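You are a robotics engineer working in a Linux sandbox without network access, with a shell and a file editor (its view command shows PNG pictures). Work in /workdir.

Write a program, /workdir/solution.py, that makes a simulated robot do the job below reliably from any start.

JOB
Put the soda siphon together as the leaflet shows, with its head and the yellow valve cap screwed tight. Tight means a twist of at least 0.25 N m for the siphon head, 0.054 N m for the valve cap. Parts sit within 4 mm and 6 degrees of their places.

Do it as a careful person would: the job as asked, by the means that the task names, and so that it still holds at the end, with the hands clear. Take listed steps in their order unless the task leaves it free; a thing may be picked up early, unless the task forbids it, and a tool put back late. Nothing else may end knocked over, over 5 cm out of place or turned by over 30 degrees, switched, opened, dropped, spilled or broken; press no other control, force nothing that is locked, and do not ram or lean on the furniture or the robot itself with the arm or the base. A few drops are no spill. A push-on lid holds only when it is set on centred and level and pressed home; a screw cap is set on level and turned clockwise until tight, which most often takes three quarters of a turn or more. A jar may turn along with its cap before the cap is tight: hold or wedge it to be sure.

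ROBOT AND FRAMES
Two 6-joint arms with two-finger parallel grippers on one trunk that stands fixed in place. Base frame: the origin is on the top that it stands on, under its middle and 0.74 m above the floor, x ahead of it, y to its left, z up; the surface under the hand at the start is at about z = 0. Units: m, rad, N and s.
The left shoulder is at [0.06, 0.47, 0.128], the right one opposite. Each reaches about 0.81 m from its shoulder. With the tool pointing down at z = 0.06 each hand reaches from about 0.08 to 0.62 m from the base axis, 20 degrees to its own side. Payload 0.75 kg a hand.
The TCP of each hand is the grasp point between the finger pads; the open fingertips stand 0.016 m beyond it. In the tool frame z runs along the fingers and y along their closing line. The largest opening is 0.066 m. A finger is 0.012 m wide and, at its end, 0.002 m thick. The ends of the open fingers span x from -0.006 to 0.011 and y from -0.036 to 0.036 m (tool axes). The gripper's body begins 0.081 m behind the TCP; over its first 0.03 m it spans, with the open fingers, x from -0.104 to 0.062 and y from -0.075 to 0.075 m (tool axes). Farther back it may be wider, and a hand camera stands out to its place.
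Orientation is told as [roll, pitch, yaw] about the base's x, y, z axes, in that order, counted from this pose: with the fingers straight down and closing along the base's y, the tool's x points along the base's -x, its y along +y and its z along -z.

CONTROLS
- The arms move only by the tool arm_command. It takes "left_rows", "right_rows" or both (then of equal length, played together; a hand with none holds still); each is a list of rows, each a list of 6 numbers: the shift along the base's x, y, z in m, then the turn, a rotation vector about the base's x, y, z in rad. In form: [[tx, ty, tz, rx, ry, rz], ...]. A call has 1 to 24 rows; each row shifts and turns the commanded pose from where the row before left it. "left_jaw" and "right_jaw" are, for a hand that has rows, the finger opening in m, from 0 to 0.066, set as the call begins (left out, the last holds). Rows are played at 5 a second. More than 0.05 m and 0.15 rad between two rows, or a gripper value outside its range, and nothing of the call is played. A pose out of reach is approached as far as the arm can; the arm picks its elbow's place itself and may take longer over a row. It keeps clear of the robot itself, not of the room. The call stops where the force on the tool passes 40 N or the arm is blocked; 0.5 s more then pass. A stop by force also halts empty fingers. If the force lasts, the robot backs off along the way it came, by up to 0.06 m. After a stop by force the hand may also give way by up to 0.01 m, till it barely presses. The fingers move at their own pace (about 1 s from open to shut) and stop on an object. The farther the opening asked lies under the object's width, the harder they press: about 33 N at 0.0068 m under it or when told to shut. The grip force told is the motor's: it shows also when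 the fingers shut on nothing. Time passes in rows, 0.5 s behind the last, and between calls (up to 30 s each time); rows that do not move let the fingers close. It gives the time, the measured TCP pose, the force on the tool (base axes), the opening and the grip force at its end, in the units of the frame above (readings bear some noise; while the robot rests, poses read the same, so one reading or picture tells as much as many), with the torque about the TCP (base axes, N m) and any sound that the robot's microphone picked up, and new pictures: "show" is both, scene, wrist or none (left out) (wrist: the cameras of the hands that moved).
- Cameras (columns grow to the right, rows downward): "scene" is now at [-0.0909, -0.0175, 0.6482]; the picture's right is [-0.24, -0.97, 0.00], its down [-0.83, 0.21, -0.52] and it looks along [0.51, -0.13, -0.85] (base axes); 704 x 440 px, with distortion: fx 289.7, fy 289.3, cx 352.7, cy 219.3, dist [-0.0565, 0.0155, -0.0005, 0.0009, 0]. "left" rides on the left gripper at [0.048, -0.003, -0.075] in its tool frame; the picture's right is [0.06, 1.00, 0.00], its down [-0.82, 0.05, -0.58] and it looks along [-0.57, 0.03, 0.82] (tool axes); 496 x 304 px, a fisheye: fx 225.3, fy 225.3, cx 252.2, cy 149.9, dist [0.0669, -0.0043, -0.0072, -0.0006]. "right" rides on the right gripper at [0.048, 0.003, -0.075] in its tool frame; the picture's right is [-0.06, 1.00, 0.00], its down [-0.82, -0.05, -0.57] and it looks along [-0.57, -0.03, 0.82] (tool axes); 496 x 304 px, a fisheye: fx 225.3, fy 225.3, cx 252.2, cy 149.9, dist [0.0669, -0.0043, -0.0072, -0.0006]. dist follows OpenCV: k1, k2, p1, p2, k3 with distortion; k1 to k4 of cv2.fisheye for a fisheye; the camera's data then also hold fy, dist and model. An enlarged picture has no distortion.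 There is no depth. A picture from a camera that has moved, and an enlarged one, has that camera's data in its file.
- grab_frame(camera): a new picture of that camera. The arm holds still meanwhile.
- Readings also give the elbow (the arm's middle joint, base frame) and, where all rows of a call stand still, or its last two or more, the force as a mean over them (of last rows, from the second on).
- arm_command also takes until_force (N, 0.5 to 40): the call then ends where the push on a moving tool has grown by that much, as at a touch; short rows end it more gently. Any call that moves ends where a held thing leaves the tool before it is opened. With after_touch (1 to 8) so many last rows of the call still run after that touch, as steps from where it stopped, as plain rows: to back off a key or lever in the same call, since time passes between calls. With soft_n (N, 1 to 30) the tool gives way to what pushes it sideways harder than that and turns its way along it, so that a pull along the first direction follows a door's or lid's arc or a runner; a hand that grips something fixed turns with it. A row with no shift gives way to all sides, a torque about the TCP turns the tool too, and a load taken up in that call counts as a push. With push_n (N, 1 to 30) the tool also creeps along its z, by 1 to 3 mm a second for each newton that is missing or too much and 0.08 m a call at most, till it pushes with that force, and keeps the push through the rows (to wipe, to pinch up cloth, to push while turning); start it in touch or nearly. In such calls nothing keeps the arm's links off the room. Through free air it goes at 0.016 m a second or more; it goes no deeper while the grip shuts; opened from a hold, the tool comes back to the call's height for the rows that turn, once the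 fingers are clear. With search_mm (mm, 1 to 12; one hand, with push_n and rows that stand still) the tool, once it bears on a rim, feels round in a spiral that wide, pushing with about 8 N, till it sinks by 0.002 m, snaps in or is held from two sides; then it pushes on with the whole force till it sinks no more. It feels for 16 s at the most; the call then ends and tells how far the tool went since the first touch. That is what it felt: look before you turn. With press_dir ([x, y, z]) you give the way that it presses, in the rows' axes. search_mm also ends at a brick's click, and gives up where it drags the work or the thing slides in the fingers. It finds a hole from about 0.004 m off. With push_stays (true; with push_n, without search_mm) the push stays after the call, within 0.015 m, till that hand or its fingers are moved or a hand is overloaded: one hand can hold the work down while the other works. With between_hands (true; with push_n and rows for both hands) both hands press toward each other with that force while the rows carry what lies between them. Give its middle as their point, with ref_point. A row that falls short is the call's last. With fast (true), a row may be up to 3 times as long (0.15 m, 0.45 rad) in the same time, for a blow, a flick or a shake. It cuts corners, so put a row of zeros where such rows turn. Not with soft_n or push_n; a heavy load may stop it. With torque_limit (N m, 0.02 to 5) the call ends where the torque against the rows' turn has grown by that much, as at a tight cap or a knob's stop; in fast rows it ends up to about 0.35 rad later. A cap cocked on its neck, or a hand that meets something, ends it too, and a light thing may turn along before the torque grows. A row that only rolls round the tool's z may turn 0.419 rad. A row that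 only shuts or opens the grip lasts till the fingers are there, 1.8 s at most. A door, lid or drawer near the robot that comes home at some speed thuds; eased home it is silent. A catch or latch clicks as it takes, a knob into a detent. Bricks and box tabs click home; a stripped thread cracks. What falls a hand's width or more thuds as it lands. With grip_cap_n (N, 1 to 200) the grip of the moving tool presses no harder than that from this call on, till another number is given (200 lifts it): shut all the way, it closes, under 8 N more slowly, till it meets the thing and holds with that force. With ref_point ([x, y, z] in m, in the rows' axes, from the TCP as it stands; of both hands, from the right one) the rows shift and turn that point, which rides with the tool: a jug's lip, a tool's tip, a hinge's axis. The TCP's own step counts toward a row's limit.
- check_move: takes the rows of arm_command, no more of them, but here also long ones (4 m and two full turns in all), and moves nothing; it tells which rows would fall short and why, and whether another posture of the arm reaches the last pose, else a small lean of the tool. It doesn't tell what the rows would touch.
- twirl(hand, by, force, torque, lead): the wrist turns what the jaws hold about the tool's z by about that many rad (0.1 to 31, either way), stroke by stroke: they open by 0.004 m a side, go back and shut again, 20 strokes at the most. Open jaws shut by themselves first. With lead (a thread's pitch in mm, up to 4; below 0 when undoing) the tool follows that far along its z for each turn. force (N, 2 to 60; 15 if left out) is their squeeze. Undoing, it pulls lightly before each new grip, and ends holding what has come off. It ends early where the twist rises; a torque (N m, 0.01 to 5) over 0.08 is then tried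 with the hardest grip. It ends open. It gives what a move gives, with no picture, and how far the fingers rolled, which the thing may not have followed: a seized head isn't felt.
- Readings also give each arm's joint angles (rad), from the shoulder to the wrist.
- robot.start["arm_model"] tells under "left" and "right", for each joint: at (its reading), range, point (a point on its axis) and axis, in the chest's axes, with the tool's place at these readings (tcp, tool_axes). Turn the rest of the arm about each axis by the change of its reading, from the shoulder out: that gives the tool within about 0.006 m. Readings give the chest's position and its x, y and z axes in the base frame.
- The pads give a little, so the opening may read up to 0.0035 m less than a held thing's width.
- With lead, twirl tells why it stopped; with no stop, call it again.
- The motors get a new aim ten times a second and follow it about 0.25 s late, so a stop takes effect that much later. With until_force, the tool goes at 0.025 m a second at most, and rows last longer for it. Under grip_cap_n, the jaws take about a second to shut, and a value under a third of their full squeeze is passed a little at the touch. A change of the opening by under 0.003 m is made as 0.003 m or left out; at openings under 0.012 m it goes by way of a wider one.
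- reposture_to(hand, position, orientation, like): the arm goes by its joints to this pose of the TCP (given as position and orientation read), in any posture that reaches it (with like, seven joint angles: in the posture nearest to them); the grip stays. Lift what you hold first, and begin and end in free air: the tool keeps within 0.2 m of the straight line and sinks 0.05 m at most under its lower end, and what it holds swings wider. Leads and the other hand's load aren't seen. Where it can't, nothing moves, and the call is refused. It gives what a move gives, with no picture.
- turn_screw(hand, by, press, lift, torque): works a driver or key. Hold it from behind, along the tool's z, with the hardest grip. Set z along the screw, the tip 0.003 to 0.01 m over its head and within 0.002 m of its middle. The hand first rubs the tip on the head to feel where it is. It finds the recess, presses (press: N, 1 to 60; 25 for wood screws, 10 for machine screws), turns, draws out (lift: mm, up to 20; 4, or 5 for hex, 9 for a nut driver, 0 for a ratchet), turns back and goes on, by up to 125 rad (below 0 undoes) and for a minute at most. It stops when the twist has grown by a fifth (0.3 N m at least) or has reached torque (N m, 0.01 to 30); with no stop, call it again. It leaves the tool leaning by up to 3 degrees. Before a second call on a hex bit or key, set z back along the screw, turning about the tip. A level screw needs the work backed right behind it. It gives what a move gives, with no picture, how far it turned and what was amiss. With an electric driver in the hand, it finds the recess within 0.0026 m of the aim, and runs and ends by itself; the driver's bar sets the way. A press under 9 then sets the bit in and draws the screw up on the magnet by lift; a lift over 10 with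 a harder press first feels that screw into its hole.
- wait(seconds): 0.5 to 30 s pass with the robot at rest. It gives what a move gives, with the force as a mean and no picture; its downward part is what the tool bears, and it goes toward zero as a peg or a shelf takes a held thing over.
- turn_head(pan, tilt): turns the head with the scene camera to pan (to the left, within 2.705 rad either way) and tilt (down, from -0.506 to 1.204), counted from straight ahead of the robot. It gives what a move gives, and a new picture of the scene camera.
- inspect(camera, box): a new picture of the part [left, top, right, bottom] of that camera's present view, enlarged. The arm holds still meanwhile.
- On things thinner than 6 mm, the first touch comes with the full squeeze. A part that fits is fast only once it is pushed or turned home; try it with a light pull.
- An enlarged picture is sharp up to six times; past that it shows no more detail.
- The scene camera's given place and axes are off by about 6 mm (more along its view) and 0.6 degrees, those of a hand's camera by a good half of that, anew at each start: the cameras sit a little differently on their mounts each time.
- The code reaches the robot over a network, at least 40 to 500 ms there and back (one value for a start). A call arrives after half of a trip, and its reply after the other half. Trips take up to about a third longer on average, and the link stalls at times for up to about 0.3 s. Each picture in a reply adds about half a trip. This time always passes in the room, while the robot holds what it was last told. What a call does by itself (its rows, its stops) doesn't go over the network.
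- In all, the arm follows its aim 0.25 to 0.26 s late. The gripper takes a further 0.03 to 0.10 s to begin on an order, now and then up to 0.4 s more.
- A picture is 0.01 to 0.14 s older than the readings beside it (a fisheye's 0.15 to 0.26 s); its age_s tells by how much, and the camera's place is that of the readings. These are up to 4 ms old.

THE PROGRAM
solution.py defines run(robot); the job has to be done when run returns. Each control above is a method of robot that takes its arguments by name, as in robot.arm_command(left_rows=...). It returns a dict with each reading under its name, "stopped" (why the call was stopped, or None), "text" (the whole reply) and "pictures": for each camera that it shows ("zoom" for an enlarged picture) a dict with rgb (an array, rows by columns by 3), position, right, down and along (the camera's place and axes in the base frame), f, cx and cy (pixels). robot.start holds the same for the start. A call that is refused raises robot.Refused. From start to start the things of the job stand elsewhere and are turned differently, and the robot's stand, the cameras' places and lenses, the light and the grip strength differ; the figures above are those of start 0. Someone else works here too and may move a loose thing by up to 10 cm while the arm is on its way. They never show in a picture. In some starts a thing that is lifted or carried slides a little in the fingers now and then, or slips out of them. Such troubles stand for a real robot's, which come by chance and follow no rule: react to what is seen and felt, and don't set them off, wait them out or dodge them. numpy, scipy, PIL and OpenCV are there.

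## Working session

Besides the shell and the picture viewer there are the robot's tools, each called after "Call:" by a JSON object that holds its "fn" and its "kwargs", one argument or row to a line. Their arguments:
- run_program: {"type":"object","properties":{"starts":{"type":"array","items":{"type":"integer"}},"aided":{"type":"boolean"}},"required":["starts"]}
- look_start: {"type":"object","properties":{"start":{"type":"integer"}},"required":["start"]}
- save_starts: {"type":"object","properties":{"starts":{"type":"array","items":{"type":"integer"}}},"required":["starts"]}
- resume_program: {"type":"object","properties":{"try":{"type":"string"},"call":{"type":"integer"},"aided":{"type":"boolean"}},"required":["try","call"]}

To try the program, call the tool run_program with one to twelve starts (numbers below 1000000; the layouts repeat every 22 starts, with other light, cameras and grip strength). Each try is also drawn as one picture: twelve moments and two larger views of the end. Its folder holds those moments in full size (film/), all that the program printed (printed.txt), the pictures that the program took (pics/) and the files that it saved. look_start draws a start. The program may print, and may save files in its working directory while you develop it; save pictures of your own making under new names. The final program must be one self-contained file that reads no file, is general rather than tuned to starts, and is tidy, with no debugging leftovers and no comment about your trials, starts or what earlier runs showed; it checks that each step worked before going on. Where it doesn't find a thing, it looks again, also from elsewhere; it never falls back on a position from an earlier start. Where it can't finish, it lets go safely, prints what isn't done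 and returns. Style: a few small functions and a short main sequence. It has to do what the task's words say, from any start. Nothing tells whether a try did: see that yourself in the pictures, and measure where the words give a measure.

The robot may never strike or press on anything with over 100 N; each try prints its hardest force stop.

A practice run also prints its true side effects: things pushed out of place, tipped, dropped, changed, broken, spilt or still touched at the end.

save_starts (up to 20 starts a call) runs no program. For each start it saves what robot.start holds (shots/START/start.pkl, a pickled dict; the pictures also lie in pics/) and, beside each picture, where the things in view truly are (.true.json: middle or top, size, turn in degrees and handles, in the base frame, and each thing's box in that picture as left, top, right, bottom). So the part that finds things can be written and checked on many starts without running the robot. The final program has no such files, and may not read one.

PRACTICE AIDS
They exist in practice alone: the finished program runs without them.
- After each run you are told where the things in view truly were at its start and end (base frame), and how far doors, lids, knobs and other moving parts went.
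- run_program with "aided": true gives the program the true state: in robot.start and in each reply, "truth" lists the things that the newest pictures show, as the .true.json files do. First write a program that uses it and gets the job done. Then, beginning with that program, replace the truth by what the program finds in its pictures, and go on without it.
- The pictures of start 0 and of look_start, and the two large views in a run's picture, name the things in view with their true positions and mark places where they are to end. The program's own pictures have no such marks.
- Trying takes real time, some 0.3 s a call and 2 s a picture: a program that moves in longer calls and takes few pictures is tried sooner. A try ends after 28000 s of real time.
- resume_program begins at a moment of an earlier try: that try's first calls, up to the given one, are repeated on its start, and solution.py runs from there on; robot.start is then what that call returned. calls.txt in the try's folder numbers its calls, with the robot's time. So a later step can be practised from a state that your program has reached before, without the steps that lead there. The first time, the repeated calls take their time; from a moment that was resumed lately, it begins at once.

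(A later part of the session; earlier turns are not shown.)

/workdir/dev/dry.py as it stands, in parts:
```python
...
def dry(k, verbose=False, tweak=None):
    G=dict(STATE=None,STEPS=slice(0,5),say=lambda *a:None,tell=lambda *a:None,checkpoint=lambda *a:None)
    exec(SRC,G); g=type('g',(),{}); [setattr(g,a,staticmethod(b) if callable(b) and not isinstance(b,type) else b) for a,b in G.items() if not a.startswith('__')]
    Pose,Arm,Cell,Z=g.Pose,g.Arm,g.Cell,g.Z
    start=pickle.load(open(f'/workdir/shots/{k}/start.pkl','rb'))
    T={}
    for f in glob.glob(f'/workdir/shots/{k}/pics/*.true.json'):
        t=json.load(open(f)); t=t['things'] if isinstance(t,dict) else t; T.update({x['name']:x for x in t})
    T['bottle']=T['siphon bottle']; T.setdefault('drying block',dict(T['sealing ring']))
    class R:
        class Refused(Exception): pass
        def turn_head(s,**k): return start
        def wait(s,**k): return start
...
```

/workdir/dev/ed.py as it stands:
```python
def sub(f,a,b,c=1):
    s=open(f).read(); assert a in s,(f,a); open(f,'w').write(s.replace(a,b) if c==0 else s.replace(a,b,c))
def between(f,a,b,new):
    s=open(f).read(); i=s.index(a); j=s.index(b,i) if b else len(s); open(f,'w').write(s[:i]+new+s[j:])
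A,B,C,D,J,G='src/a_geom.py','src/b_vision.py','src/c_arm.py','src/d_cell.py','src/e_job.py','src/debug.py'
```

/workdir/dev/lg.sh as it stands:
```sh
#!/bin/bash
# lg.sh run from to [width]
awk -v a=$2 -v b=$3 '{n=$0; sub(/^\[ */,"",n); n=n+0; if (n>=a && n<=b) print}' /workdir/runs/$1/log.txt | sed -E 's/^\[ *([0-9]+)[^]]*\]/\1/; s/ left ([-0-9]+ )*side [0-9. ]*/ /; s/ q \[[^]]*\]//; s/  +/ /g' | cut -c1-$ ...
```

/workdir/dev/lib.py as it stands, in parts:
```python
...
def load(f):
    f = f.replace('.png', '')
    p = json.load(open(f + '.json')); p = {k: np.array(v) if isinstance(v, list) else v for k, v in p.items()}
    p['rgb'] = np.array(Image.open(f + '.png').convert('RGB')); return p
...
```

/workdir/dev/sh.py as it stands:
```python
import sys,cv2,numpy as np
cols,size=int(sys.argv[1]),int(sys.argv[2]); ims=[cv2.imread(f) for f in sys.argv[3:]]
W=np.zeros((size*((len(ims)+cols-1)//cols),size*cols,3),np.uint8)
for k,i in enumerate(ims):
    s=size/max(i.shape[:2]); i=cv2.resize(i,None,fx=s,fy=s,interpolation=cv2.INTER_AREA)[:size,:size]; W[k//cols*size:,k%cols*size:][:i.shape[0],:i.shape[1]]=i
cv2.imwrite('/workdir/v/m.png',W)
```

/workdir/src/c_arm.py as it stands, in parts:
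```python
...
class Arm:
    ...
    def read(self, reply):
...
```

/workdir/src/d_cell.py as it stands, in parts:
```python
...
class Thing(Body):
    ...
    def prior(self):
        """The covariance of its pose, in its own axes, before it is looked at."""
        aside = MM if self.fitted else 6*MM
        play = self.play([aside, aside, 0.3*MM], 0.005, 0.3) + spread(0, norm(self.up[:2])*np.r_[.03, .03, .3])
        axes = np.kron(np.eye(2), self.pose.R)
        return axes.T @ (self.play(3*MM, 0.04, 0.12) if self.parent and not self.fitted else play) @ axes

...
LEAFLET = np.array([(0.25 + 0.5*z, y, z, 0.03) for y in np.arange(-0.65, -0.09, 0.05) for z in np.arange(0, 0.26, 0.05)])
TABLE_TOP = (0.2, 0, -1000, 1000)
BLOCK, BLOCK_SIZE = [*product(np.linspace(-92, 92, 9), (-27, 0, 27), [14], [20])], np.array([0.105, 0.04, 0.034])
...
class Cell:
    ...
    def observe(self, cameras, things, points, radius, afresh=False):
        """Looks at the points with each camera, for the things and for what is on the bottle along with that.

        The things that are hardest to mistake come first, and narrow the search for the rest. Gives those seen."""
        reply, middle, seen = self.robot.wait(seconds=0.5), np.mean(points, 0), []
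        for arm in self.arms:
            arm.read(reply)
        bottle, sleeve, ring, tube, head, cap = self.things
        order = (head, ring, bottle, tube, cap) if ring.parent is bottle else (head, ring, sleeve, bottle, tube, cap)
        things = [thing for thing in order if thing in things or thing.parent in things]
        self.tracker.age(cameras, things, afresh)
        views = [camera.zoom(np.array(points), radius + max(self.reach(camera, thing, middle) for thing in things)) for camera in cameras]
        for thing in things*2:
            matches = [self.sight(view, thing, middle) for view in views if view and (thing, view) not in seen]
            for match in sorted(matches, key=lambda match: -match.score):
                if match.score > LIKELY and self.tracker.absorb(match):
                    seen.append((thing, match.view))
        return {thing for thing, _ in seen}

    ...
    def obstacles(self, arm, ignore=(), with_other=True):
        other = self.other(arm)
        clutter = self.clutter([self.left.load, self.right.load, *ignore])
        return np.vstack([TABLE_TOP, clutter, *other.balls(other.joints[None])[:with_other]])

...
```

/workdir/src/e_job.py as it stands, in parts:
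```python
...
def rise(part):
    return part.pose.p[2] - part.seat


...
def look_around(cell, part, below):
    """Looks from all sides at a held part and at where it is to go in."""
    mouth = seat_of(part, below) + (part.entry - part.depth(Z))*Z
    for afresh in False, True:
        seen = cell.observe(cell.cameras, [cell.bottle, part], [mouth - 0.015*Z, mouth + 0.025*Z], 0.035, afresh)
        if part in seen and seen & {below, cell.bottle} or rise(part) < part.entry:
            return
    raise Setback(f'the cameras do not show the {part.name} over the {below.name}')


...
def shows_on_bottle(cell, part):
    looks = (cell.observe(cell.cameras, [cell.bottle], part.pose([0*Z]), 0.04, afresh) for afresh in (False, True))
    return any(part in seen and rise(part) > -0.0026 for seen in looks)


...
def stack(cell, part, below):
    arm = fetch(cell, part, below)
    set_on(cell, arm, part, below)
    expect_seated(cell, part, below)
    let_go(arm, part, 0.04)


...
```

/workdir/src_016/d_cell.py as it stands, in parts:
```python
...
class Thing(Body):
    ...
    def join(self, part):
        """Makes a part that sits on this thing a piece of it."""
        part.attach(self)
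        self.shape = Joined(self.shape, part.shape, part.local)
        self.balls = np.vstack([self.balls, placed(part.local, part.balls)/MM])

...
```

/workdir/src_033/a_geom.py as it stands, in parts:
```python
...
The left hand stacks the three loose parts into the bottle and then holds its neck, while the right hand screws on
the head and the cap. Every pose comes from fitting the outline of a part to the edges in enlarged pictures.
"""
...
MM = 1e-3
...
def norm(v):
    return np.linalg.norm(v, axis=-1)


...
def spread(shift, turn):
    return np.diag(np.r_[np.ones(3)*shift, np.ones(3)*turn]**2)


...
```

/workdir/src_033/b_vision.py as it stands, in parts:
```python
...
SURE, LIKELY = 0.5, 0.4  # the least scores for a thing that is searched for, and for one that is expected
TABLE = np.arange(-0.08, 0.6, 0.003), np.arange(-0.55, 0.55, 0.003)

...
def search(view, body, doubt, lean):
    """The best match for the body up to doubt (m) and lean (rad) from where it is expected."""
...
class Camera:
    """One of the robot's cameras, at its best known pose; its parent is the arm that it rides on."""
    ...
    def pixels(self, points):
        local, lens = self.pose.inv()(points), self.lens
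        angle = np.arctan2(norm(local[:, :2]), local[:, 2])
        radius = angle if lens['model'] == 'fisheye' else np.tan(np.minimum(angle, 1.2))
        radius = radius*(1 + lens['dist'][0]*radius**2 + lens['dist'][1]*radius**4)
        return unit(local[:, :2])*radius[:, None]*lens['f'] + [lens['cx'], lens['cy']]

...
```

View /workdir/runs/034_start721/film.png

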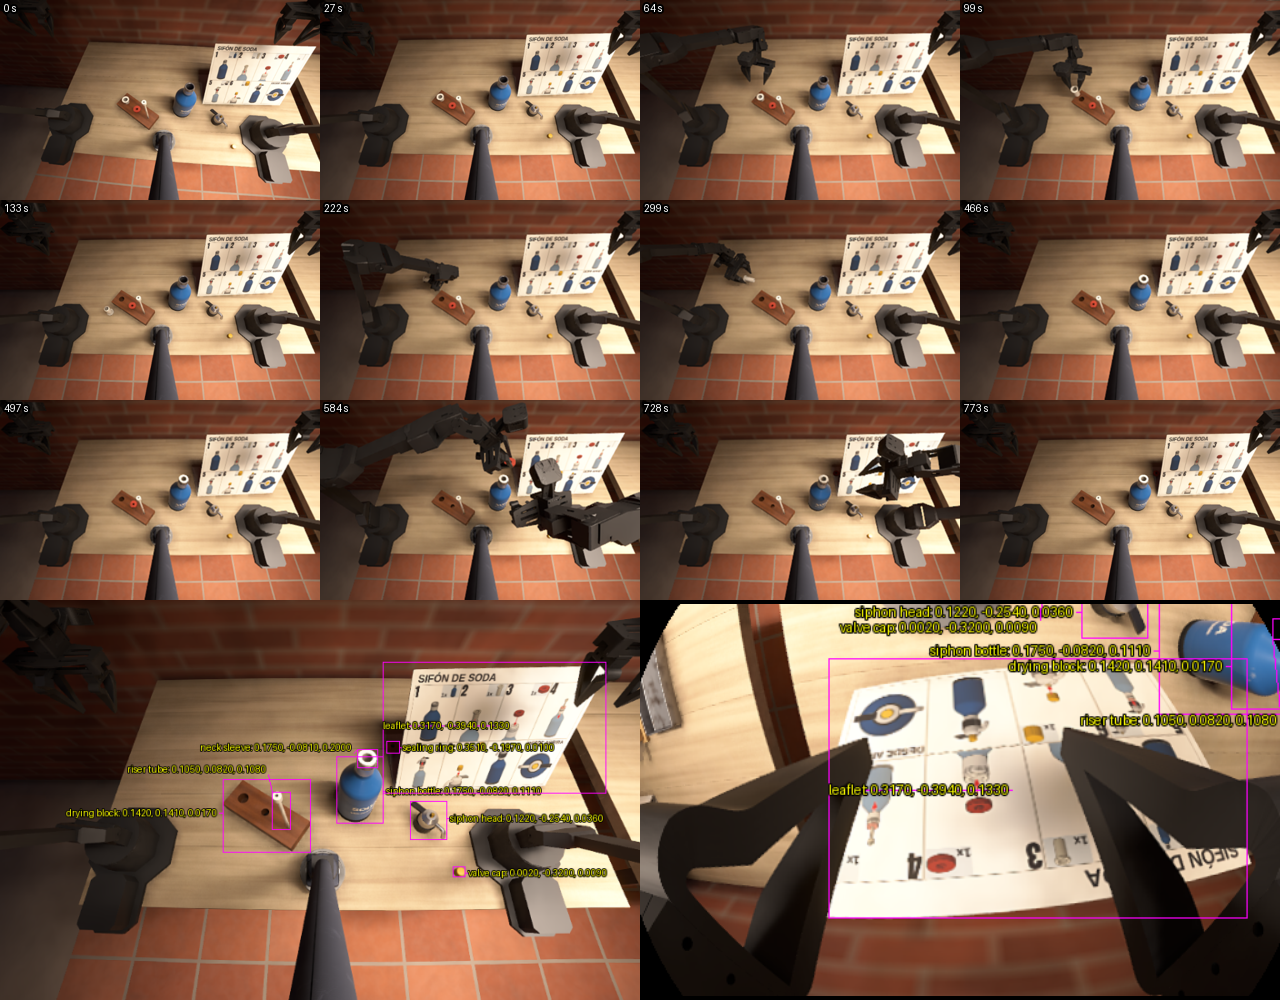

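View /workdir/runs/034_start722/film.png

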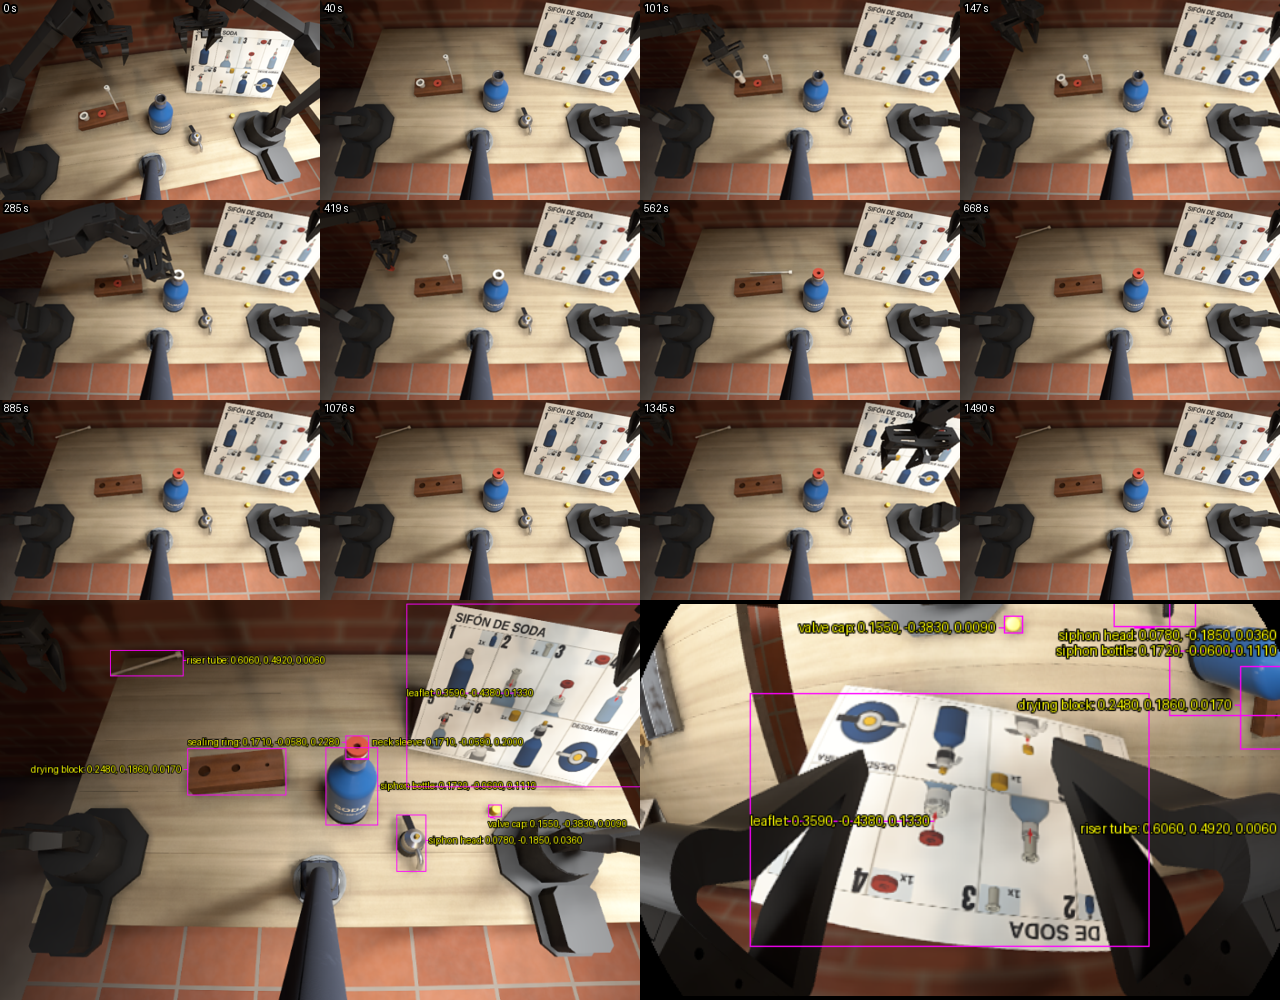

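```bash
cd /workdir && dev/lg.sh 034_start721 340 446 330; echo; dev/lg.sh 034_start722 420 480 300
```

```text
347 locate s.rin 89/163 d6.4/15, s.rin 18/52 d10.0/15, s.rin 22/113 d8.5/15, s.rin 3/142 d1.1/15, s.rin 53/94 d3.0/15, s.rin 53/102 d2.8/15, s.rin 9/167 d1.3/15, s.rin 7/180 d0.9/15, s.rin 27/111 d1.2/15, s.rin 18/121 d3.2/15, s.rin 7/75 d8.0/15, s.rin 8/199 d7.8/15, s.rin 2/179 d2.0/15, s.rin 7/137 d1.2/15, s.rin 17/162 d6.6/15
349 see AFRESH, s.cap 92/78 d1.2/28 | [-171.3 -239.3 9. ] tilt [-0. -0.1]
349 grip sealing ring l3@0.6 up [0. 0. 1.]
350 left jaws 0.065 {} -> 0.0648 0.1
352 left move by [ -93. -324. -146.] to [178. 125. 121.] err [ 0. -0.1 3.3] [ 0.1 0.4 -0.1] w 0.0648
354 see l.rin 95/179 d6.4/22, ODDS l.rin, l.rin 95/179 d6.3/22, ODDS l.rin | [-27.5 216.8 35.3] tilt [-0.1 -0.2] off[-0.1 0.6 -0.4 2.6 3.5 -0.3]
356 see AFRESH, l.rin 98/155 d6.5/28 | [-46.9 232.1 35. ] tilt [-0.2 -0.4] off[ 0.4 3.3 -0.2 0.6 7.4 -0.5]
364 left glide by [-32.4 14.3 -36.5] err [-0.1 -0.4 -0.4] [-0.1 0. 0.1] F [-0.4, -1.4, -2.0] w 0.0648
366 see l.rin 87/216 d5.4/10 | [-48.1 232.4 35. ] tilt [-0.3 -0.6] off[ 0.4 3.5 -0.3 -0.1 8.7 -0.6]
384 left glide by [-10.5 3.6 -27.7] err [-0. -0.1 1.9] [-0.5 -0.7 -0.1] F [1.4, -1.1, -0.6] w 0.0648
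386 see l.rin 92/210 d3.5/7 | [-48.4 232.8 35. ] tilt [-0.3 -0.7] off[ 0.4 3.4 -0.2 -0.5 9.4 -0.5]
388 left glide by [ 2. -0.9 -3.7] err [ 0.6 -0.1 -1.3] [ 0.1 -0. 0.6] F [0.5, -1.3, -1.1] w 0.0648
389 left jaws 0.0 {'grip_cap_n': 8} -> 0.0309 6.6
394 left glide by [ 0. 0. 21.] err [-1. -0.2 0.4] [-0.5 -0. -0. ] F [0.4, 0.5, -0.2] w 0.0309
396 see l.rin 91/166 d2.3/8 | [-47.9 232.2 56.9] tilt [-1.3 -2.5] off[ 0.4 3.4 -0.2 -0.5 9.4 -0.5]
399 left move by [ 47. -229. 207.] to [169. -76. 281.] err [-2.1 1.1 -5.3] [ 0.6 0.2 -0.4] w 0.0309
400 right jaws 0.066 {} -> 0.066 0.0
403 right move by [-164. 329. -51.] to [ 56. -120. 280.] err [ 0.2 -0.9 -0.7] [-0.3 -0.3 0.1] w 0.066
405 see r.sle 67/135 d5.7/22, r.bot 79/166 d0.6/8 | [ 0.3 0.6 199.5] tilt [0. 0.1] off[-1.1 0.5 -0.4 1.5 3.1 0.9]
407 see l.rin 93/168 d0.9/5 | [ -0.7 2.8 262.9] tilt [0.6 0.1] off[ 0.3 3.5 -0.4 -0.5 9.5 -0.6]
411 see l.rin 97/126 d0.4/5, r.rin 8/74 d10.5/23, s.rin 23/43 d24.1/23, l.sle 5/198 d10.2/22, r.sle 65/120 d0.8/4, s.sle 72/119 d1.0/8, l.bot 8/119 d11.1/22, r.bot 76/138 d0.5/4, s.bot 78/118 d0.4/6, r.rin 2/64 d9.0/22, s.rin 22/42 d23.6/23, l.sle 3/163 d12.2/22, l.bot 8/101 d15.8/22 | [ -0.7 3.1 263. ] tilt [0.7 0.1] off[ 0.2 3
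412 left move by [ 1. -2. -17.] to [168. -78. 263.] err [ 1.3 -1.2 0.1] [-0.2 0.2 0.5] w 0.0309
416 see l.rin 96/100 d0.2/4, r.rin 19/67 d33.1/23, s.rin 34/42 d17.3/23, l.sle 8/126 d5.9/23, r.sle 67/124 d0.7/4, s.sle 75/70 d0.3/6, l.bot 9/95 d10.0/23, r.bot 82/132 d0.1/3, s.bot 78/109 d0.2/5, r.rin 20/56 d23.2/23, s.rin 31/41 d17.1/23, l.sle 6/125 d5.8/23, l.bot 12/99 d10.4/23 | [ 1.5 -0.5 246.4] tilt [-0.2 0.2] off[ 0.2 3
420 left glide by [-1.2 1.3 -6.4] err [-0. 1.1 -0.4] [0.7 0.1 0. ] F [-0.8, 1.2, -2.8] w 0.0309
424 see l.rin 95/101 d0.1/4, r.rin 19/64 d21.0/24, s.rin 33/42 d12.0/24, l.sle 14/11 d12.7/24, r.sle 62/107 d0.7/4, s.sle 84/52 d0.4/5, l.bot 16/83 d13.2/24, r.bot 81/138 d0.2/3, s.bot 85/92 d0.1/5, r.rin 20/57 d26.2/24, s.rin 35/38 d11.6/24, l.sle 19/14 d12.8/24, l.bot 16/83 d13.9/24 | [ 0.1 1.9 239.9] tilt [0.8 0.2] off[ 0.2 3
430 left glide by [ 0.2 -1.2 -9.9] err [-0.4 0.8 -1.5] [ 0.6 0.2 -0.4] F [-0.7, 1.8, -1.9] w 0.0309
434 see l.rin 90/91 d0.1/4, r.rin 27/49 d10.3/25, s.rin 36/36 d5.6/25, l.sle 21/14 d5.7/24, r.sle 65/58 d0.4/3, s.sle 65/36 d0.3/5, l.bot 21/73 d10.1/24, r.bot 81/133 d0.3/3, s.bot 85/89 d0.1/5, r.rin 25/50 d8.3/24, s.rin 36/38 d5.8/25, l.sle 15/137 d17.3/24, l.bot 19/72 d9.6/24 | [ -0.1 1.4 228.7] tilt [0.5 0.2] off[ 0.2 3.5 -0
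435 !! arm_command None ['heard: thud']
435 left jaws 0.0499 {} -> 0.05 0.1
436 left move by [-0. 24. 40.] to [169. -55. 287.] err [ 0.4 0.5 -0.2] [ 0.1 -0.3 -0.2] w 0.05
440 see l.rin 11/128 d8.4/28, r.rin 36/176 d6.7/8, s.rin 43/191 d7.7/9, l.bot 19/99 d25.7/28, r.bot 74/190 d0.2/3, s.bot 85/149 d1.0/5, l.rin 8/136 d15.2/28, r.rin 36/175 d6.8/8, s.rin 42/191 d7.5/9, l.bot 18/93 d26.6/27 | [ 0.2 0.7 228. ] tilt [-0. 0.] off[ 0.2 3.5 -0.4 -0.5 9.5 -0.6]
444 see AFRESH, l.rin 8/146 d15.3/28, r.rin 51/143 d15.9/28, s.rin 48/131 d9.2/28, l.bot 9/108 d8.9/28, r.bot 73/154 d12.8/13, s.bot 78/101 d10.9/19, l.rin 4/151 d26.9/28, s.rin 37/130 d11.4/9, l.bot 11/97 d23.7/28 | [ -9.2 -4.8 223.2] tilt [ 2.8 -6.1] off[ 0.2 3.5 -0.4 -0.5 9.5 -0.6]
444 SETBACK the sealing ring is not seen in its place

422 locate s.tub 22/257 d8.9/15, s.tub 9/282 d3.0/15, s.tub 5/151 d4.7/15, s.tub 11/162 d4.3/15, s.tub 0/35 d1.2/15, s.tub 12/162 d9.3/15, s.tub 6/253 d9.9/15, s.tub 26/200 d10.0/15, s.tub 44/137 d0.4/15, s.tub 28/144 d8.0/15, s.tub 41/115 d1.5/15, s.tub 30/176 d3.9/15, s.tub 33/154 d1.0/15, s.tub 2
424 see AFRESH, s.hea 90/362 d1.2/28 | [ -92.4 -126. 35.5] tilt [-0. 0.]
426 see AFRESH, s.cap 98/87 d2.4/28 | [ -16.9 -324.4 9. ] tilt [ 0. -0.]
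426 grip riser tube l6@-1.4 up [-1. -0. 0.03]
427 left jaws 0.049 {} -> 0.049 0.0
430 left move by [ 50. -413. -171.] to [321. 36. 96.] err [-1.4 -0.6 6.5] [ 0.6 -0.3 0. ] w 0.049
432 see l.tub 72/167 d1.6/26 | [155.6 198.9 5.3] tilt [87.6 -0.9] off[-0.1 -0.3 0.5 -0.2 1.1 0. ]
440 left glide by [ 0.5 5.1 -53.7] err [-0.3 -0.2 0.4] [-1. -0.5 0. ] F [-0.5, 2.5, -1.5] w 0.049
442 see l.tub 74/191 d2.1/12 | [155.3 198.7 7.2] tilt [88.8 -0.5] off[-0. -0.3 0.7 -0.4 0.8 -0.1]
455 left glide by [ 0.8 2.5 -30.1] err [ 0.3 0.2 -1. ] [ 0.4 0. -0. ] F [1.7, -3.2, -1.5] w 0.049
457 see l.tub 83/207 d0.4/9 | [155.3 198.9 6.9] tilt [88.6 -0.6] off[-0. -0.3 0.6 -0.3 0.9 -0.1]
457 left glide by [-0.3 0.3 1.1] err [ 0.3 -0.3 -1.1] [ 0.6 0. -0. ] left side F [0.9, -2.3, -1.9] w 0.049
458 left jaws 0.0 {'grip_cap_n': 200} -> 0.0163 32.9
469 left glide by [ 0. 0. 15.] err [-1. -0.6 0.3] [-0.2 -0.4 -0.3] F [2.7, -4.8, 0.3] w 0.0163
471 see l.tub 82/179 d0.3/8 | [154.9 198.2 21.4] tilt [88.2 -1. ] off[-0. -0.3 0.6 -0.3 0.9 -0.1]
474 !! arm_command stopped in row 8 (left hand): the held thing left the tool; the commanded pose is now the measured one ['heard: thud', 'stopped in row 8 (left hand): the held thing left the tool; the commanded pose is now the measured one']
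474 left move by [-159. -95. 430.] to [161. -52. 463.] err [ 297.3 380.1 -305.1] [ 101.9 -49. -135.7] w 0.0
474 SETBACK the left arm was stopped (stopped in row 8 (left hand): the held thing left the tool; the commanded pose is now the measured one)
476 left move by [-188. 122. 112.] to [270. 450. 270.] err [ 1.9 -1.2 -6. ] [ 0.3 1.2 -0. ] w 0.0
478 see AFRESH, s.rin 90/99 d2.9/28, s.bot 84/176 d0.5/7 | [ -0.2 1.3 228. ] tilt [-0. 0.1]
480 see AFRESH, s.hea 90/362 d1.0/28 | [ -92.5 -126. 35.5] tilt [-0. -0.]
```

```bash
cd /workdir && cat > dev/ties.py <<'E'
import re,glob,sys,collections
cnt=collections.Counter(); bad=[]
for f in sorted(sum((glob.glob(f'/workdir/runs/{r}_*/log.txt') for r in sys.argv[1:]),[])):
    held=None; k=0
    for l in open(f):
        m=re.search(r'\] grip (neck sleeve|sealing ring|riser tube|siphon head|valve cap)',l)
        if m: held=m.group(1).split()[-1][:3]; k=0
        if '   see ' not in l: continue
        ent=re.findall(r'(ODDS )?([lrs])\.(\w\w\w)(?: (-?\d+)/(\d+) d([\d.]+)/(\d+))?',l.split('|')[0])
        cams={c for o,c,n,*_ in ent}
        if len(cams)<3 or not held: continue
        reach={c:int(r) for o,c,n,s,p,d,r in ent if n==held and s}
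        seen=collections.Counter()
        for o,c,n,s,p,d,r in ent:
            if o: seen[c,n]-=1
            elif int(s)/100-4e-3*int(r)>0.4: seen[c,n]+=1
        part={c for (c,n),v in seen.items() if v>0 and n==held}
        base={c for (c,n),v in seen.items() if v>0 and n!=held}
        if not reach: continue
        k+=1
        tie=bool(part&base); cnt[held,tie,bool(part and base)]+=1
        if not tie and part and base: bad.append((f.split('/')[-2],l[:5],held,k,''.join(sorted(part)),''.join(sorted(base)),reach,'AFRESH' in l))
for k,v in sorted(cnt.items()): print(k,v)
for b in bad: print(*b)
E
python3 dev/ties.py 027 028 029 031 032 033 034
```

```text
('cap', True, True) 153
('hea', False, False) 2
('hea', True, True) 154
('rin', False, False) 2
('rin', False, True) 4
('rin', True, True) 183
('sle', True, True) 207
('tub', True, True) 156
034_start721 [411  rin 1 l rs {'l': 5, 'r': 22, 's': 23} False
034_start721 [416  rin 2 l rs {'l': 4, 'r': 23, 's': 23} False
034_start721 [424  rin 3 l rs {'l': 4, 'r': 24, 's': 24} False
034_start721 [434  rin 4 l rs {'l': 4, 'r': 24, 's': 25} False
```

```bash
cd /workdir && python3 - <<'E'
import pickle,numpy as np
from scipy.spatial.transform import Rotation as Ro
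np.set_printoptions(precision=3,suppress=True,linewidth=200)
L=pickle.load(open('runs/034_start722/log.pkl','rb'))
DOWN=np.diag([-1.,1,-1])
def pose(r): return Ro.from_euler('xyz',r['left_orientation']).as_matrix()@DOWN, np.array(r['left_position'])
R0,p0=pose(L[468][2])
mid=np.array([.172,-.06,0])+[.1549,.1982,.0214]
ax=Ro.from_rotvec(np.radians([88.2,-1,0])).apply([0,0,1])
tip=R0.T@(mid-0.102*ax-p0); print('tip local',tip)
R,p=R0,p0
for n in (472,473,474):
    name,k,r=L[n-1]
    for i,row in enumerate(np.array(k['left_rows'])):
        p=p+row[:3]; R=Ro.from_rotvec(row[3:]).as_matrix()@R
        if i%3==0: print(n,i+1,p,'tip',p+R@tip)
    R1,p1=pose(r); print('  ->',p1,'tip',p1+R1@tip,r['left_force'],r['left_grip_width'])
E
python3 - <<'E'
import json,glob
f=sorted(glob.glob('/workdir/shots/*/pics/*scene.true.json'))[:1]
print(f); d=json.load(open(f[0])); print([ (t['name'],t.get('size')) for t in (d if isinstance(d,list) else d.get('things',d))])
E
```

```text
tip local [-0.198 -0.     0.042]
472 1 [0.327 0.038 0.049] tip [0.332 0.239 0.03 ]
472 4 [0.329 0.038 0.055] tip [0.334 0.239 0.035]
472 7 [0.337 0.041 0.071] tip [0.342 0.241 0.047]
472 10 [0.348 0.055 0.082] tip [0.353 0.255 0.057]
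472 13 [0.367 0.074 0.097] tip [0.371 0.274 0.069]
472 16 [0.387 0.1   0.112] tip [0.391 0.3   0.082]
472 19 [0.408 0.133 0.127] tip [0.414 0.333 0.096]
472 22 [0.427 0.172 0.142] tip [0.438 0.371 0.11 ]
  -> [0.442 0.196 0.149] tip [0.457 0.395 0.115] [9.7, -6.7, 1.0] 0.0163
473 1 [0.442 0.216 0.156] tip [0.462 0.415 0.125]
473 4 [0.453 0.265 0.169] tip [0.487 0.462 0.142]
473 7 [0.456 0.311 0.179] tip [0.514 0.503 0.158]
473 10 [0.454 0.351 0.185] tip [0.545 0.532 0.174]
473 13 [0.45  0.378 0.187] tip [0.584 0.53  0.186]
473 16 [0.451 0.384 0.178] tip [0.621 0.493 0.181]
473 19 [0.453 0.38  0.167] tip [0.645 0.445 0.167]
473 22 [0.458 0.371 0.167] tip [0.658 0.399 0.164]
  -> [0.458 0.365 0.176] tip [0.659 0.381 0.161] [-10.0, 3.7, 0.4] 0.0179
474 1 [0.46  0.359 0.162] tip [0.662 0.349 0.152]
474 4 [0.462 0.345 0.156] tip [0.658 0.297 0.137]
474 7 [0.464 0.329 0.149] tip [0.646 0.245 0.121]
474 10 [0.466 0.312 0.143] tip [0.627 0.197 0.103]
474 13 [0.468 0.297 0.138] tip [0.603 0.155 0.087]
474 16 [0.471 0.279 0.154] tip [0.557 0.107 0.093]
474 19 [0.479 0.27  0.173] tip [0.505 0.087 0.091]
474 22 [0.484 0.26  0.208] tip [0.459 0.09  0.102]
  -> [0.464 0.326 0.159] tip [0.646 0.247 0.121] [0.6, -0.6, 0.4] 0.0
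['/workdir/shots/0/pics/000_scene.true.json']
[('siphon bottle', [0.093, 0.093, 0.222]), ('neck sleeve', [0.035, 0.035, 0.055]), ('sealing ring', [0.035, 0.035, 0.014]), ('riser tube', [0.018, 0.018, 0.204]), ('siphon head', [0.05, 0.115, 0.071]), ('valve cap', [0.02, 0.02, 0.018]), ('leaflet', [0.42, 0.193, 0.265])]
```

```bash
cd /workdir && ls runs/034_start722/film | head -20; python3 dev/sh.py 2 640 shots/1/pics/000_scene.png shots/5/pics/000_scene.png shots/9/pics/000_scene.png shots/14/pics/000_scene.png shots/17/pics/000_scene.png shots/20/pics/000_scene.png 2>&1 | tail -1; ls shots
```

```text
00_0s.png
01_40s.png
02_101s.png
03_147s.png
04_285s.png
05_419s.png
06_562s.png
07_668s.png
08_885s.png
09_1076s.png
10_1345s.png
11_1490s.png
0
1
10
100
101
102
103
104
105
106
107
108
109
11
110
111
112
113
114
115
116
117
118
119
12
13
14
15
16
17
18
19
2
20
21
3
4
5
6
7
8
9
```

View /workdir/v/m.png

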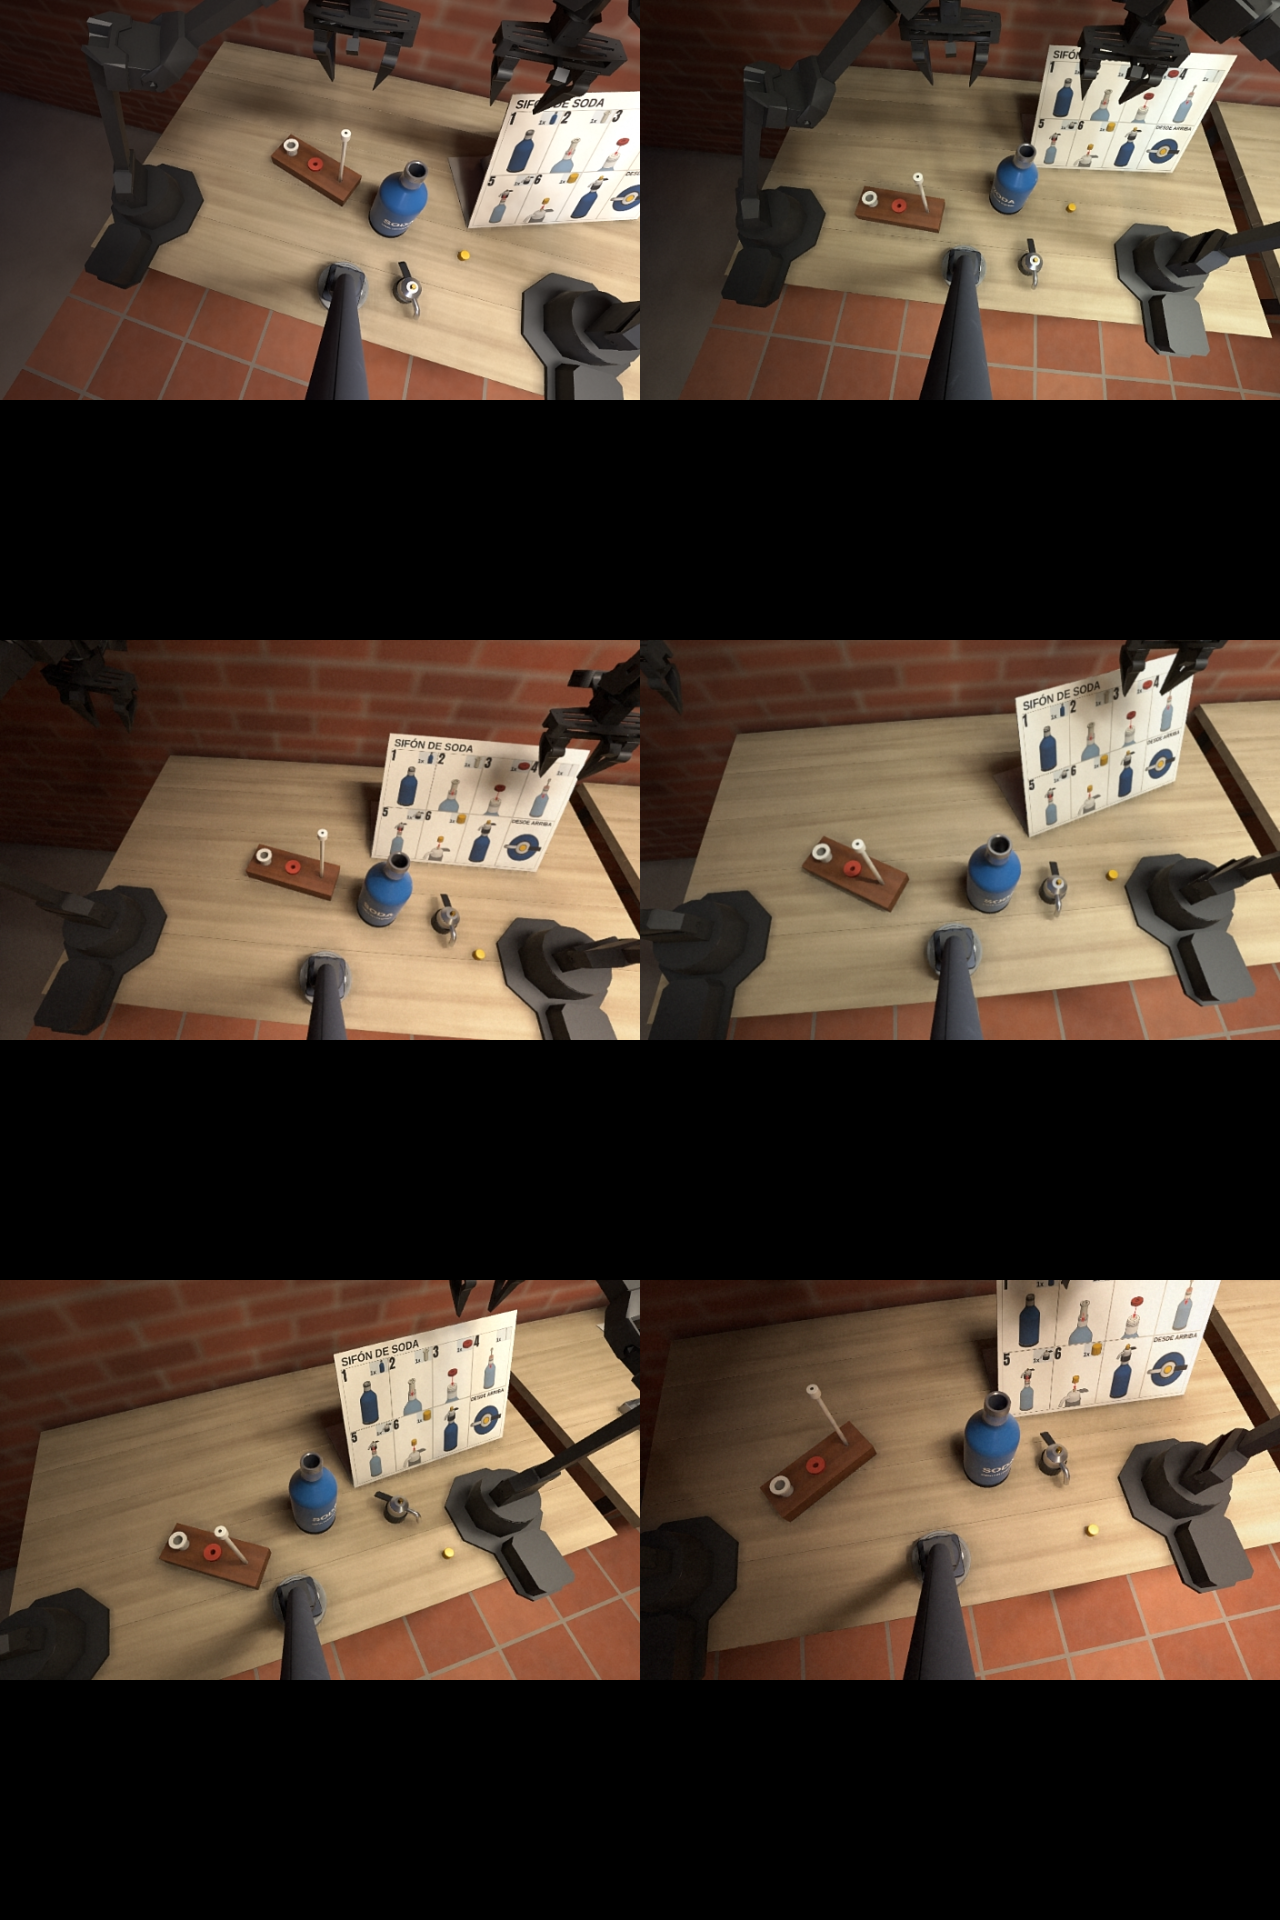

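```bash
cd /workdir && python3 - <<'E'
import pickle,numpy as np,cv2
exec(open('src/a_geom.py').read()); exec(open('src/b_vision.py').read())
tiles=[]
for k in range(22):
    S=pickle.load(open(f'shots/{k}/start.pkl','rb')); P=S['pictures']['scene']; c=Camera(None,'scene',P)
    xs,ys=np.arange(0.75,0.45,-0.003),np.arange(0.7,-0.1,-0.003)
    pl=np.stack(np.meshgrid(ys,xs),-1); pts=np.c_[pl[...,1].ravel(),pl[...,0].ravel(),0*pl[...,0].ravel()]
    px=np.float32(c.pixels(pts)).reshape(len(xs),-1,2)
    im=cv2.remap(P['rgb'],px,None,cv2.INTER_LINEAR); im=(255*(im/255.)**.6).astype(np.uint8)[...,::-1].copy()
    for x in (.6,.65,.7): r=int((0.75-x)/.003); im[r,::4]=(0,255,0)
    cv2.putText(im,str(k),(3,95),0,.5,(255,255,0),1); tiles.append(im)
tiles+= [tiles[0]*0]*2
cv2.imwrite('v/m.png',np.vstack([np.hstack(tiles[i:i+4]) for i in range(0,24,4)]))
E
```

```text
(no output)
```

View /workdir/v/m.png

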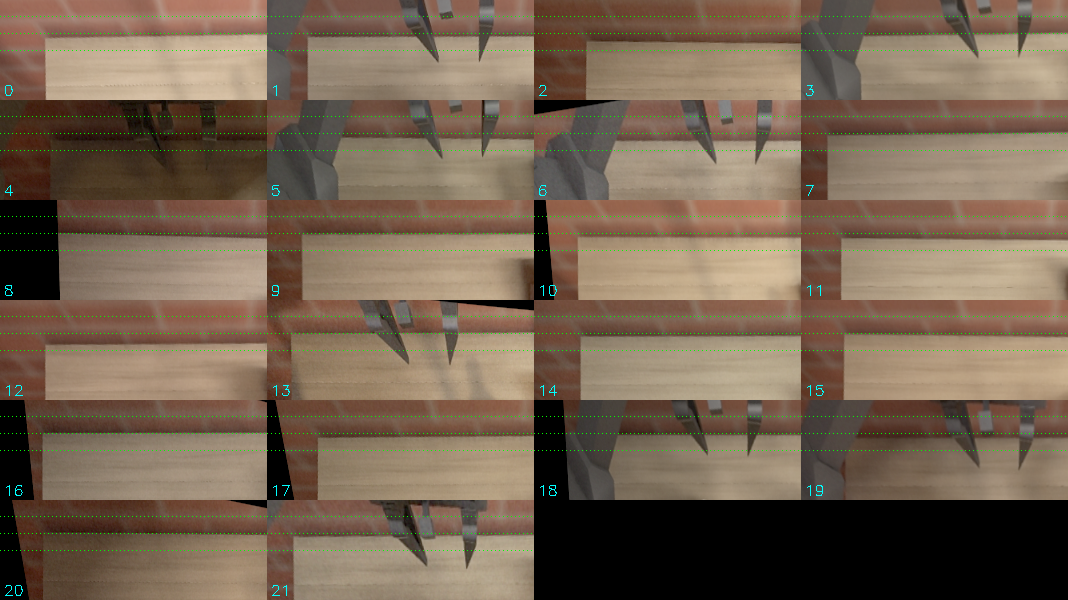

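```bash
cd /workdir && python3 - <<'E'
exec(open('dev/ed.py').read())
sub(D,"TABLE_TOP = (0.2, 0, -1000, 1000)","TABLE_AND_WALL = (0.2, 0, -1000, 1000), (1000.63, 0, 0, 1000)")
sub(D,"np.vstack([TABLE_TOP, clutter,","np.vstack([TABLE_AND_WALL, clutter,")
sub(B,"TABLE = np.arange(-0.08, 0.6, 0.003), np.arange(-0.55, 0.55, 0.003)","TABLE = np.arange(-0.08, 0.64, 0.003), np.arange(-0.55, 0.57, 0.003)")
between(D,"        aside = MM if self.fitted else 6*MM","        axes = np.kron",'''        aside, fallen = MM if self.fitted else 6*MM, not self.fitted and (self.handled or self.up[2] < 0.99)
        sink, lean = (1.2*MM, 0.03) if fallen else (0.3*MM, 0.005)
        play = self.play([aside, aside, sink], lean, 0.3) + spread(0, 0.3*norm(self.up[:2])*Z)
''')
sub(D,"""        The things that are hardest to mistake come first, and narrow the search for the rest. Gives those seen.\"\"\"""",
"""        The things that are hardest to mistake come first, and narrow the search for the rest.
        Gives, for each camera that saw any, the set of things that it saw.\"\"\"""")
sub(D,"        return {thing for thing, _ in seen}","        return [shown for view in views if (shown := {thing for thing, where in seen if where is view})]")
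sub(J,'''    """Looks from all sides at a held part and at where it is to go in."""''','''    """Looks from all sides at a held part and at where it is to go in; one camera at least has to show both."""''')
sub(J,"if part in seen and seen & {below, cell.bottle} or rise(part) < part.entry:","if any(part in shown and shown & {below, cell.bottle} for shown in seen) or rise(part) < part.entry:")
sub(J,"return any(part in seen and rise(part) > -0.0026 for seen in looks)","return any(part in shown and rise(part) > -0.0026 for seen in looks for shown in seen)")
E
grep -n "TABLE_TOP\|observe" dev/dry*.py dev/fallen.py src/*.py | cut -c1-200; sed -n 1,70p dev/dry.py
```

```text
dev/dry.py:80:    Cell.observe=lambda s,c,things,*a,**k:set(s.things); G['Tracker'].doubt=lambda *a:0; G['Camera'].zoom=lambda *a:None
src/d_cell.py:266:    def observe(self, cameras, things, points, radius, afresh=False):
src/debug.py:61:_observe = Cell.observe
src/debug.py:62:def observe(self, cameras, things, *a, **k):
src/debug.py:63:    DBG['seen'] = ['AFRESH']*(a[2:] == (True,)); r = _observe(self, cameras, things, *a, **k); s = ''
src/debug.py:71:Cell.observe = observe
src/e_job.py:106:    if not any(cell.observe(cameras, [thing], points, radius, afresh) for afresh in (False, True)):
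src/e_job.py:201:        seen = cell.observe(cell.cameras, [cell.bottle, part], [mouth - 0.015*Z, mouth + 0.025*Z], 0.035, afresh)
src/e_job.py:249:    looks = (cell.observe(cell.cameras, [cell.bottle], part.pose([0*Z]), 0.04, afresh) for afresh in (False, True))
src/e_job.py:448:    stayed = thing.pose and cell.observe([cell.scene], [thing], thing.pose([thing.mark[0]*Z]), 2*thing.mark[1], True)
"""Kinematic dry run of the job on saved starts: reports the least clearances of all moves."""
import sys, json, glob, pickle, inspect, numpy as np
from multiprocessing import Pool
SRC=''.join(open(f'/workdir/src/{n}.py').read() for n in ('a_geom','b_vision','c_arm','d_cell','e_job'))
def box(a,b,c,n=5):
    g=np.stack(np.meshgrid(*[np.linspace(*s,max(2,int(abs(s[1]-s[0])/12)+1)) for s in (a,b,c)]),-1).reshape(-1,3); return g
def STACK():
    f=sys._getframe(1); r=[]
    while f: r.append(f.f_code.co_name); f=f.f_back
    return r
def dry(k, verbose=False, tweak=None):
    G=dict(STATE=None,STEPS=slice(0,5),say=lambda *a:None,tell=lambda *a:None,checkpoint=lambda *a:None)
    exec(SRC,G); g=type('g',(),{}); [setattr(g,a,staticmethod(b) if callable(b) and not isinstance(b,type) else b) for a,b in G.items() if not a.startswith('__')]
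    Pose,Arm,Cell,Z=g.Pose,g.Arm,g.Cell,g.Z
    start=pickle.load(open(f'/workdir/shots/{k}/start.pkl','rb'))
    T={}
    for f in glob.glob(f'/workdir/shots/{k}/pics/*.true.json'):
        t=json.load(open(f)); t=t['things'] if isinstance(t,dict) else t; T.update({x['name']:x for x in t})
    T['bottle']=T['siphon bottle']; T.setdefault('drying block',dict(T['sealing ring']))
    class R:
        class Refused(Exception): pass
        def turn_head(s,**k): return start
        def wait(s,**k): return start
    R.start=start
    S=dict(cell=None,res={},t=0,strokes=0)
    G['lead']=lambda q,w: np.zeros(6)
    HAND=np.vstack([box((-22,22),(-75,75),(-72,-108)),box((-28,28),(-28,28),(-81,-230)),box((-104,-40),(-23,23),(-81,-125)),box((35,62),(-9,9),(-70,-100))])*1e-3
    F=g.FINGER.astype(float); F=np.vstack([F[i]+(F[j]-F[i])*s for i in range(len(F)) for j in range(i) for s in (0,.25,.5,.75,1)])*1e-3
    def pts(arm):
        fr=arm.frames(arm.q); f=F+[0,arm.width/2,0]
        P=[fr[5](np.vstack([HAND,f,f*[1,-1,1]])), fr[2](box((-28,28),(-28,28),(0,-300))*1e-3), fr[0](g.rotation(arm.q[1]*g.Y).dot(box((-25,45),(-45,45),(50,320)).T).T*1e-3)]
        return np.vstack(P)
    def frame(n): t=T[n]; return Pose(g.rotation(np.radians(t['yaw'])*Z),[*t['centre'][:2],0])
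    def sdbox(p,h): d=np.abs(p)-h; return g.norm(np.maximum(d,0))+np.minimum(d.max(1),0)
    from scipy.spatial import cKDTree
    def record(arm):
        cell=S['cell']; fs=[f for f in STACK()[2:14]]
        lab=[f for f in fs if f not in ('send','drive','follow','move','glide','<genexpr>','attempt','run','dry','fit_part','<module>','mapstar','worker','_bootstrap','_launch','__init__','job','<listcomp>','<lambda>')][:3]
        part=S.get('part'); P=pts(arm); out={}
        if arm.load and 'travel' in lab:
            c=arm.load.shape.corners; P=np.vstack([P,arm.load.pose(np.vstack([np.c_[c[:,0]*np.cos(a),c[:,0]*np.sin(a),c[:,1]] for a in np.arange(0,6.2,.8)]))])
        trav='travel' in lab
        if trav and arm.load: S.setdefault('hi',{}).setdefault(arm.load.name.split()[-1],[]).append(arm.load.pose.p[2])
        if trav or 'get_ready' in lab: out['table']=P[:,2].min()
        else: out['table']=P[:len(HAND),2].min()
        B=sdbox(frame('drying block').inv()(P if trav else P[:len(HAND)]),[.105,.04,.034]); out['block']=B.min()
        L=frame('leaflet').inv()(P); out['leaflet']=np.maximum(np.maximum(np.abs(L[:,0])-.21,L[:,2]-.265),(np.abs(L[:,1])-.096*(1-L[:,2]/.265))*.94).min()
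        out['mast']=(g.norm(P[:,None]-g.ROBOT[:12,:3])-g.ROBOT[:12,3]).min()
        out['arm']=cKDTree(pts(cell.other(arm))).query(P)[0].min()
        for t in cell.things:
            if t.pose and t is not arm.load:
                own=(t is part or t.parent and (part is None or True) and not trav or t is cell.bottle and not trav)
                Q=P[:len(HAND)] if own and not trav else P
                b=g.placed(t.pose,np.array(t.balls)); out[t.name.split()[-1]]=(g.norm(Q[:,None]-b[:,:3])-b[:,3]).min()
        out['waist']=g.norm((arm.frames(arm.q)[2].p-arm.shoulder)[:2])-.06
        out['limit']=(np.minimum(arm.q-g.LIMITS[0],g.LIMITS[1]-arm.q).min()-.02)*.3
        if 'make_room' in lab[:1]: out={n:v for n,v in out.items() if n in ('mast','arm','leaflet','limit')}
        for n,v in out.items():
            key=(part and part.name.split()[-1],arm.side[0],'<'.join(lab),n)
            S['res'][key]=min(S['res'].get(key,9),v)
    def send(self,aims,**o):
        for a in aims:
            if np.abs(a-self.q).max()>1e-9 or self.side+'_jaw' in o:
                self.q=self.aim=np.array(a,float); self.place()
                record(self)
            S['t']+=.2
        if self.side+'_jaw' in o:
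            w=o[self.side+'_jaw']; self.width=w or S['w']
        self.reply={'stopped':None,self.side+'_wrist_torque':[0,0,0]}; return True
    Arm.send=send; Arm.calibrate=lambda s:None
```

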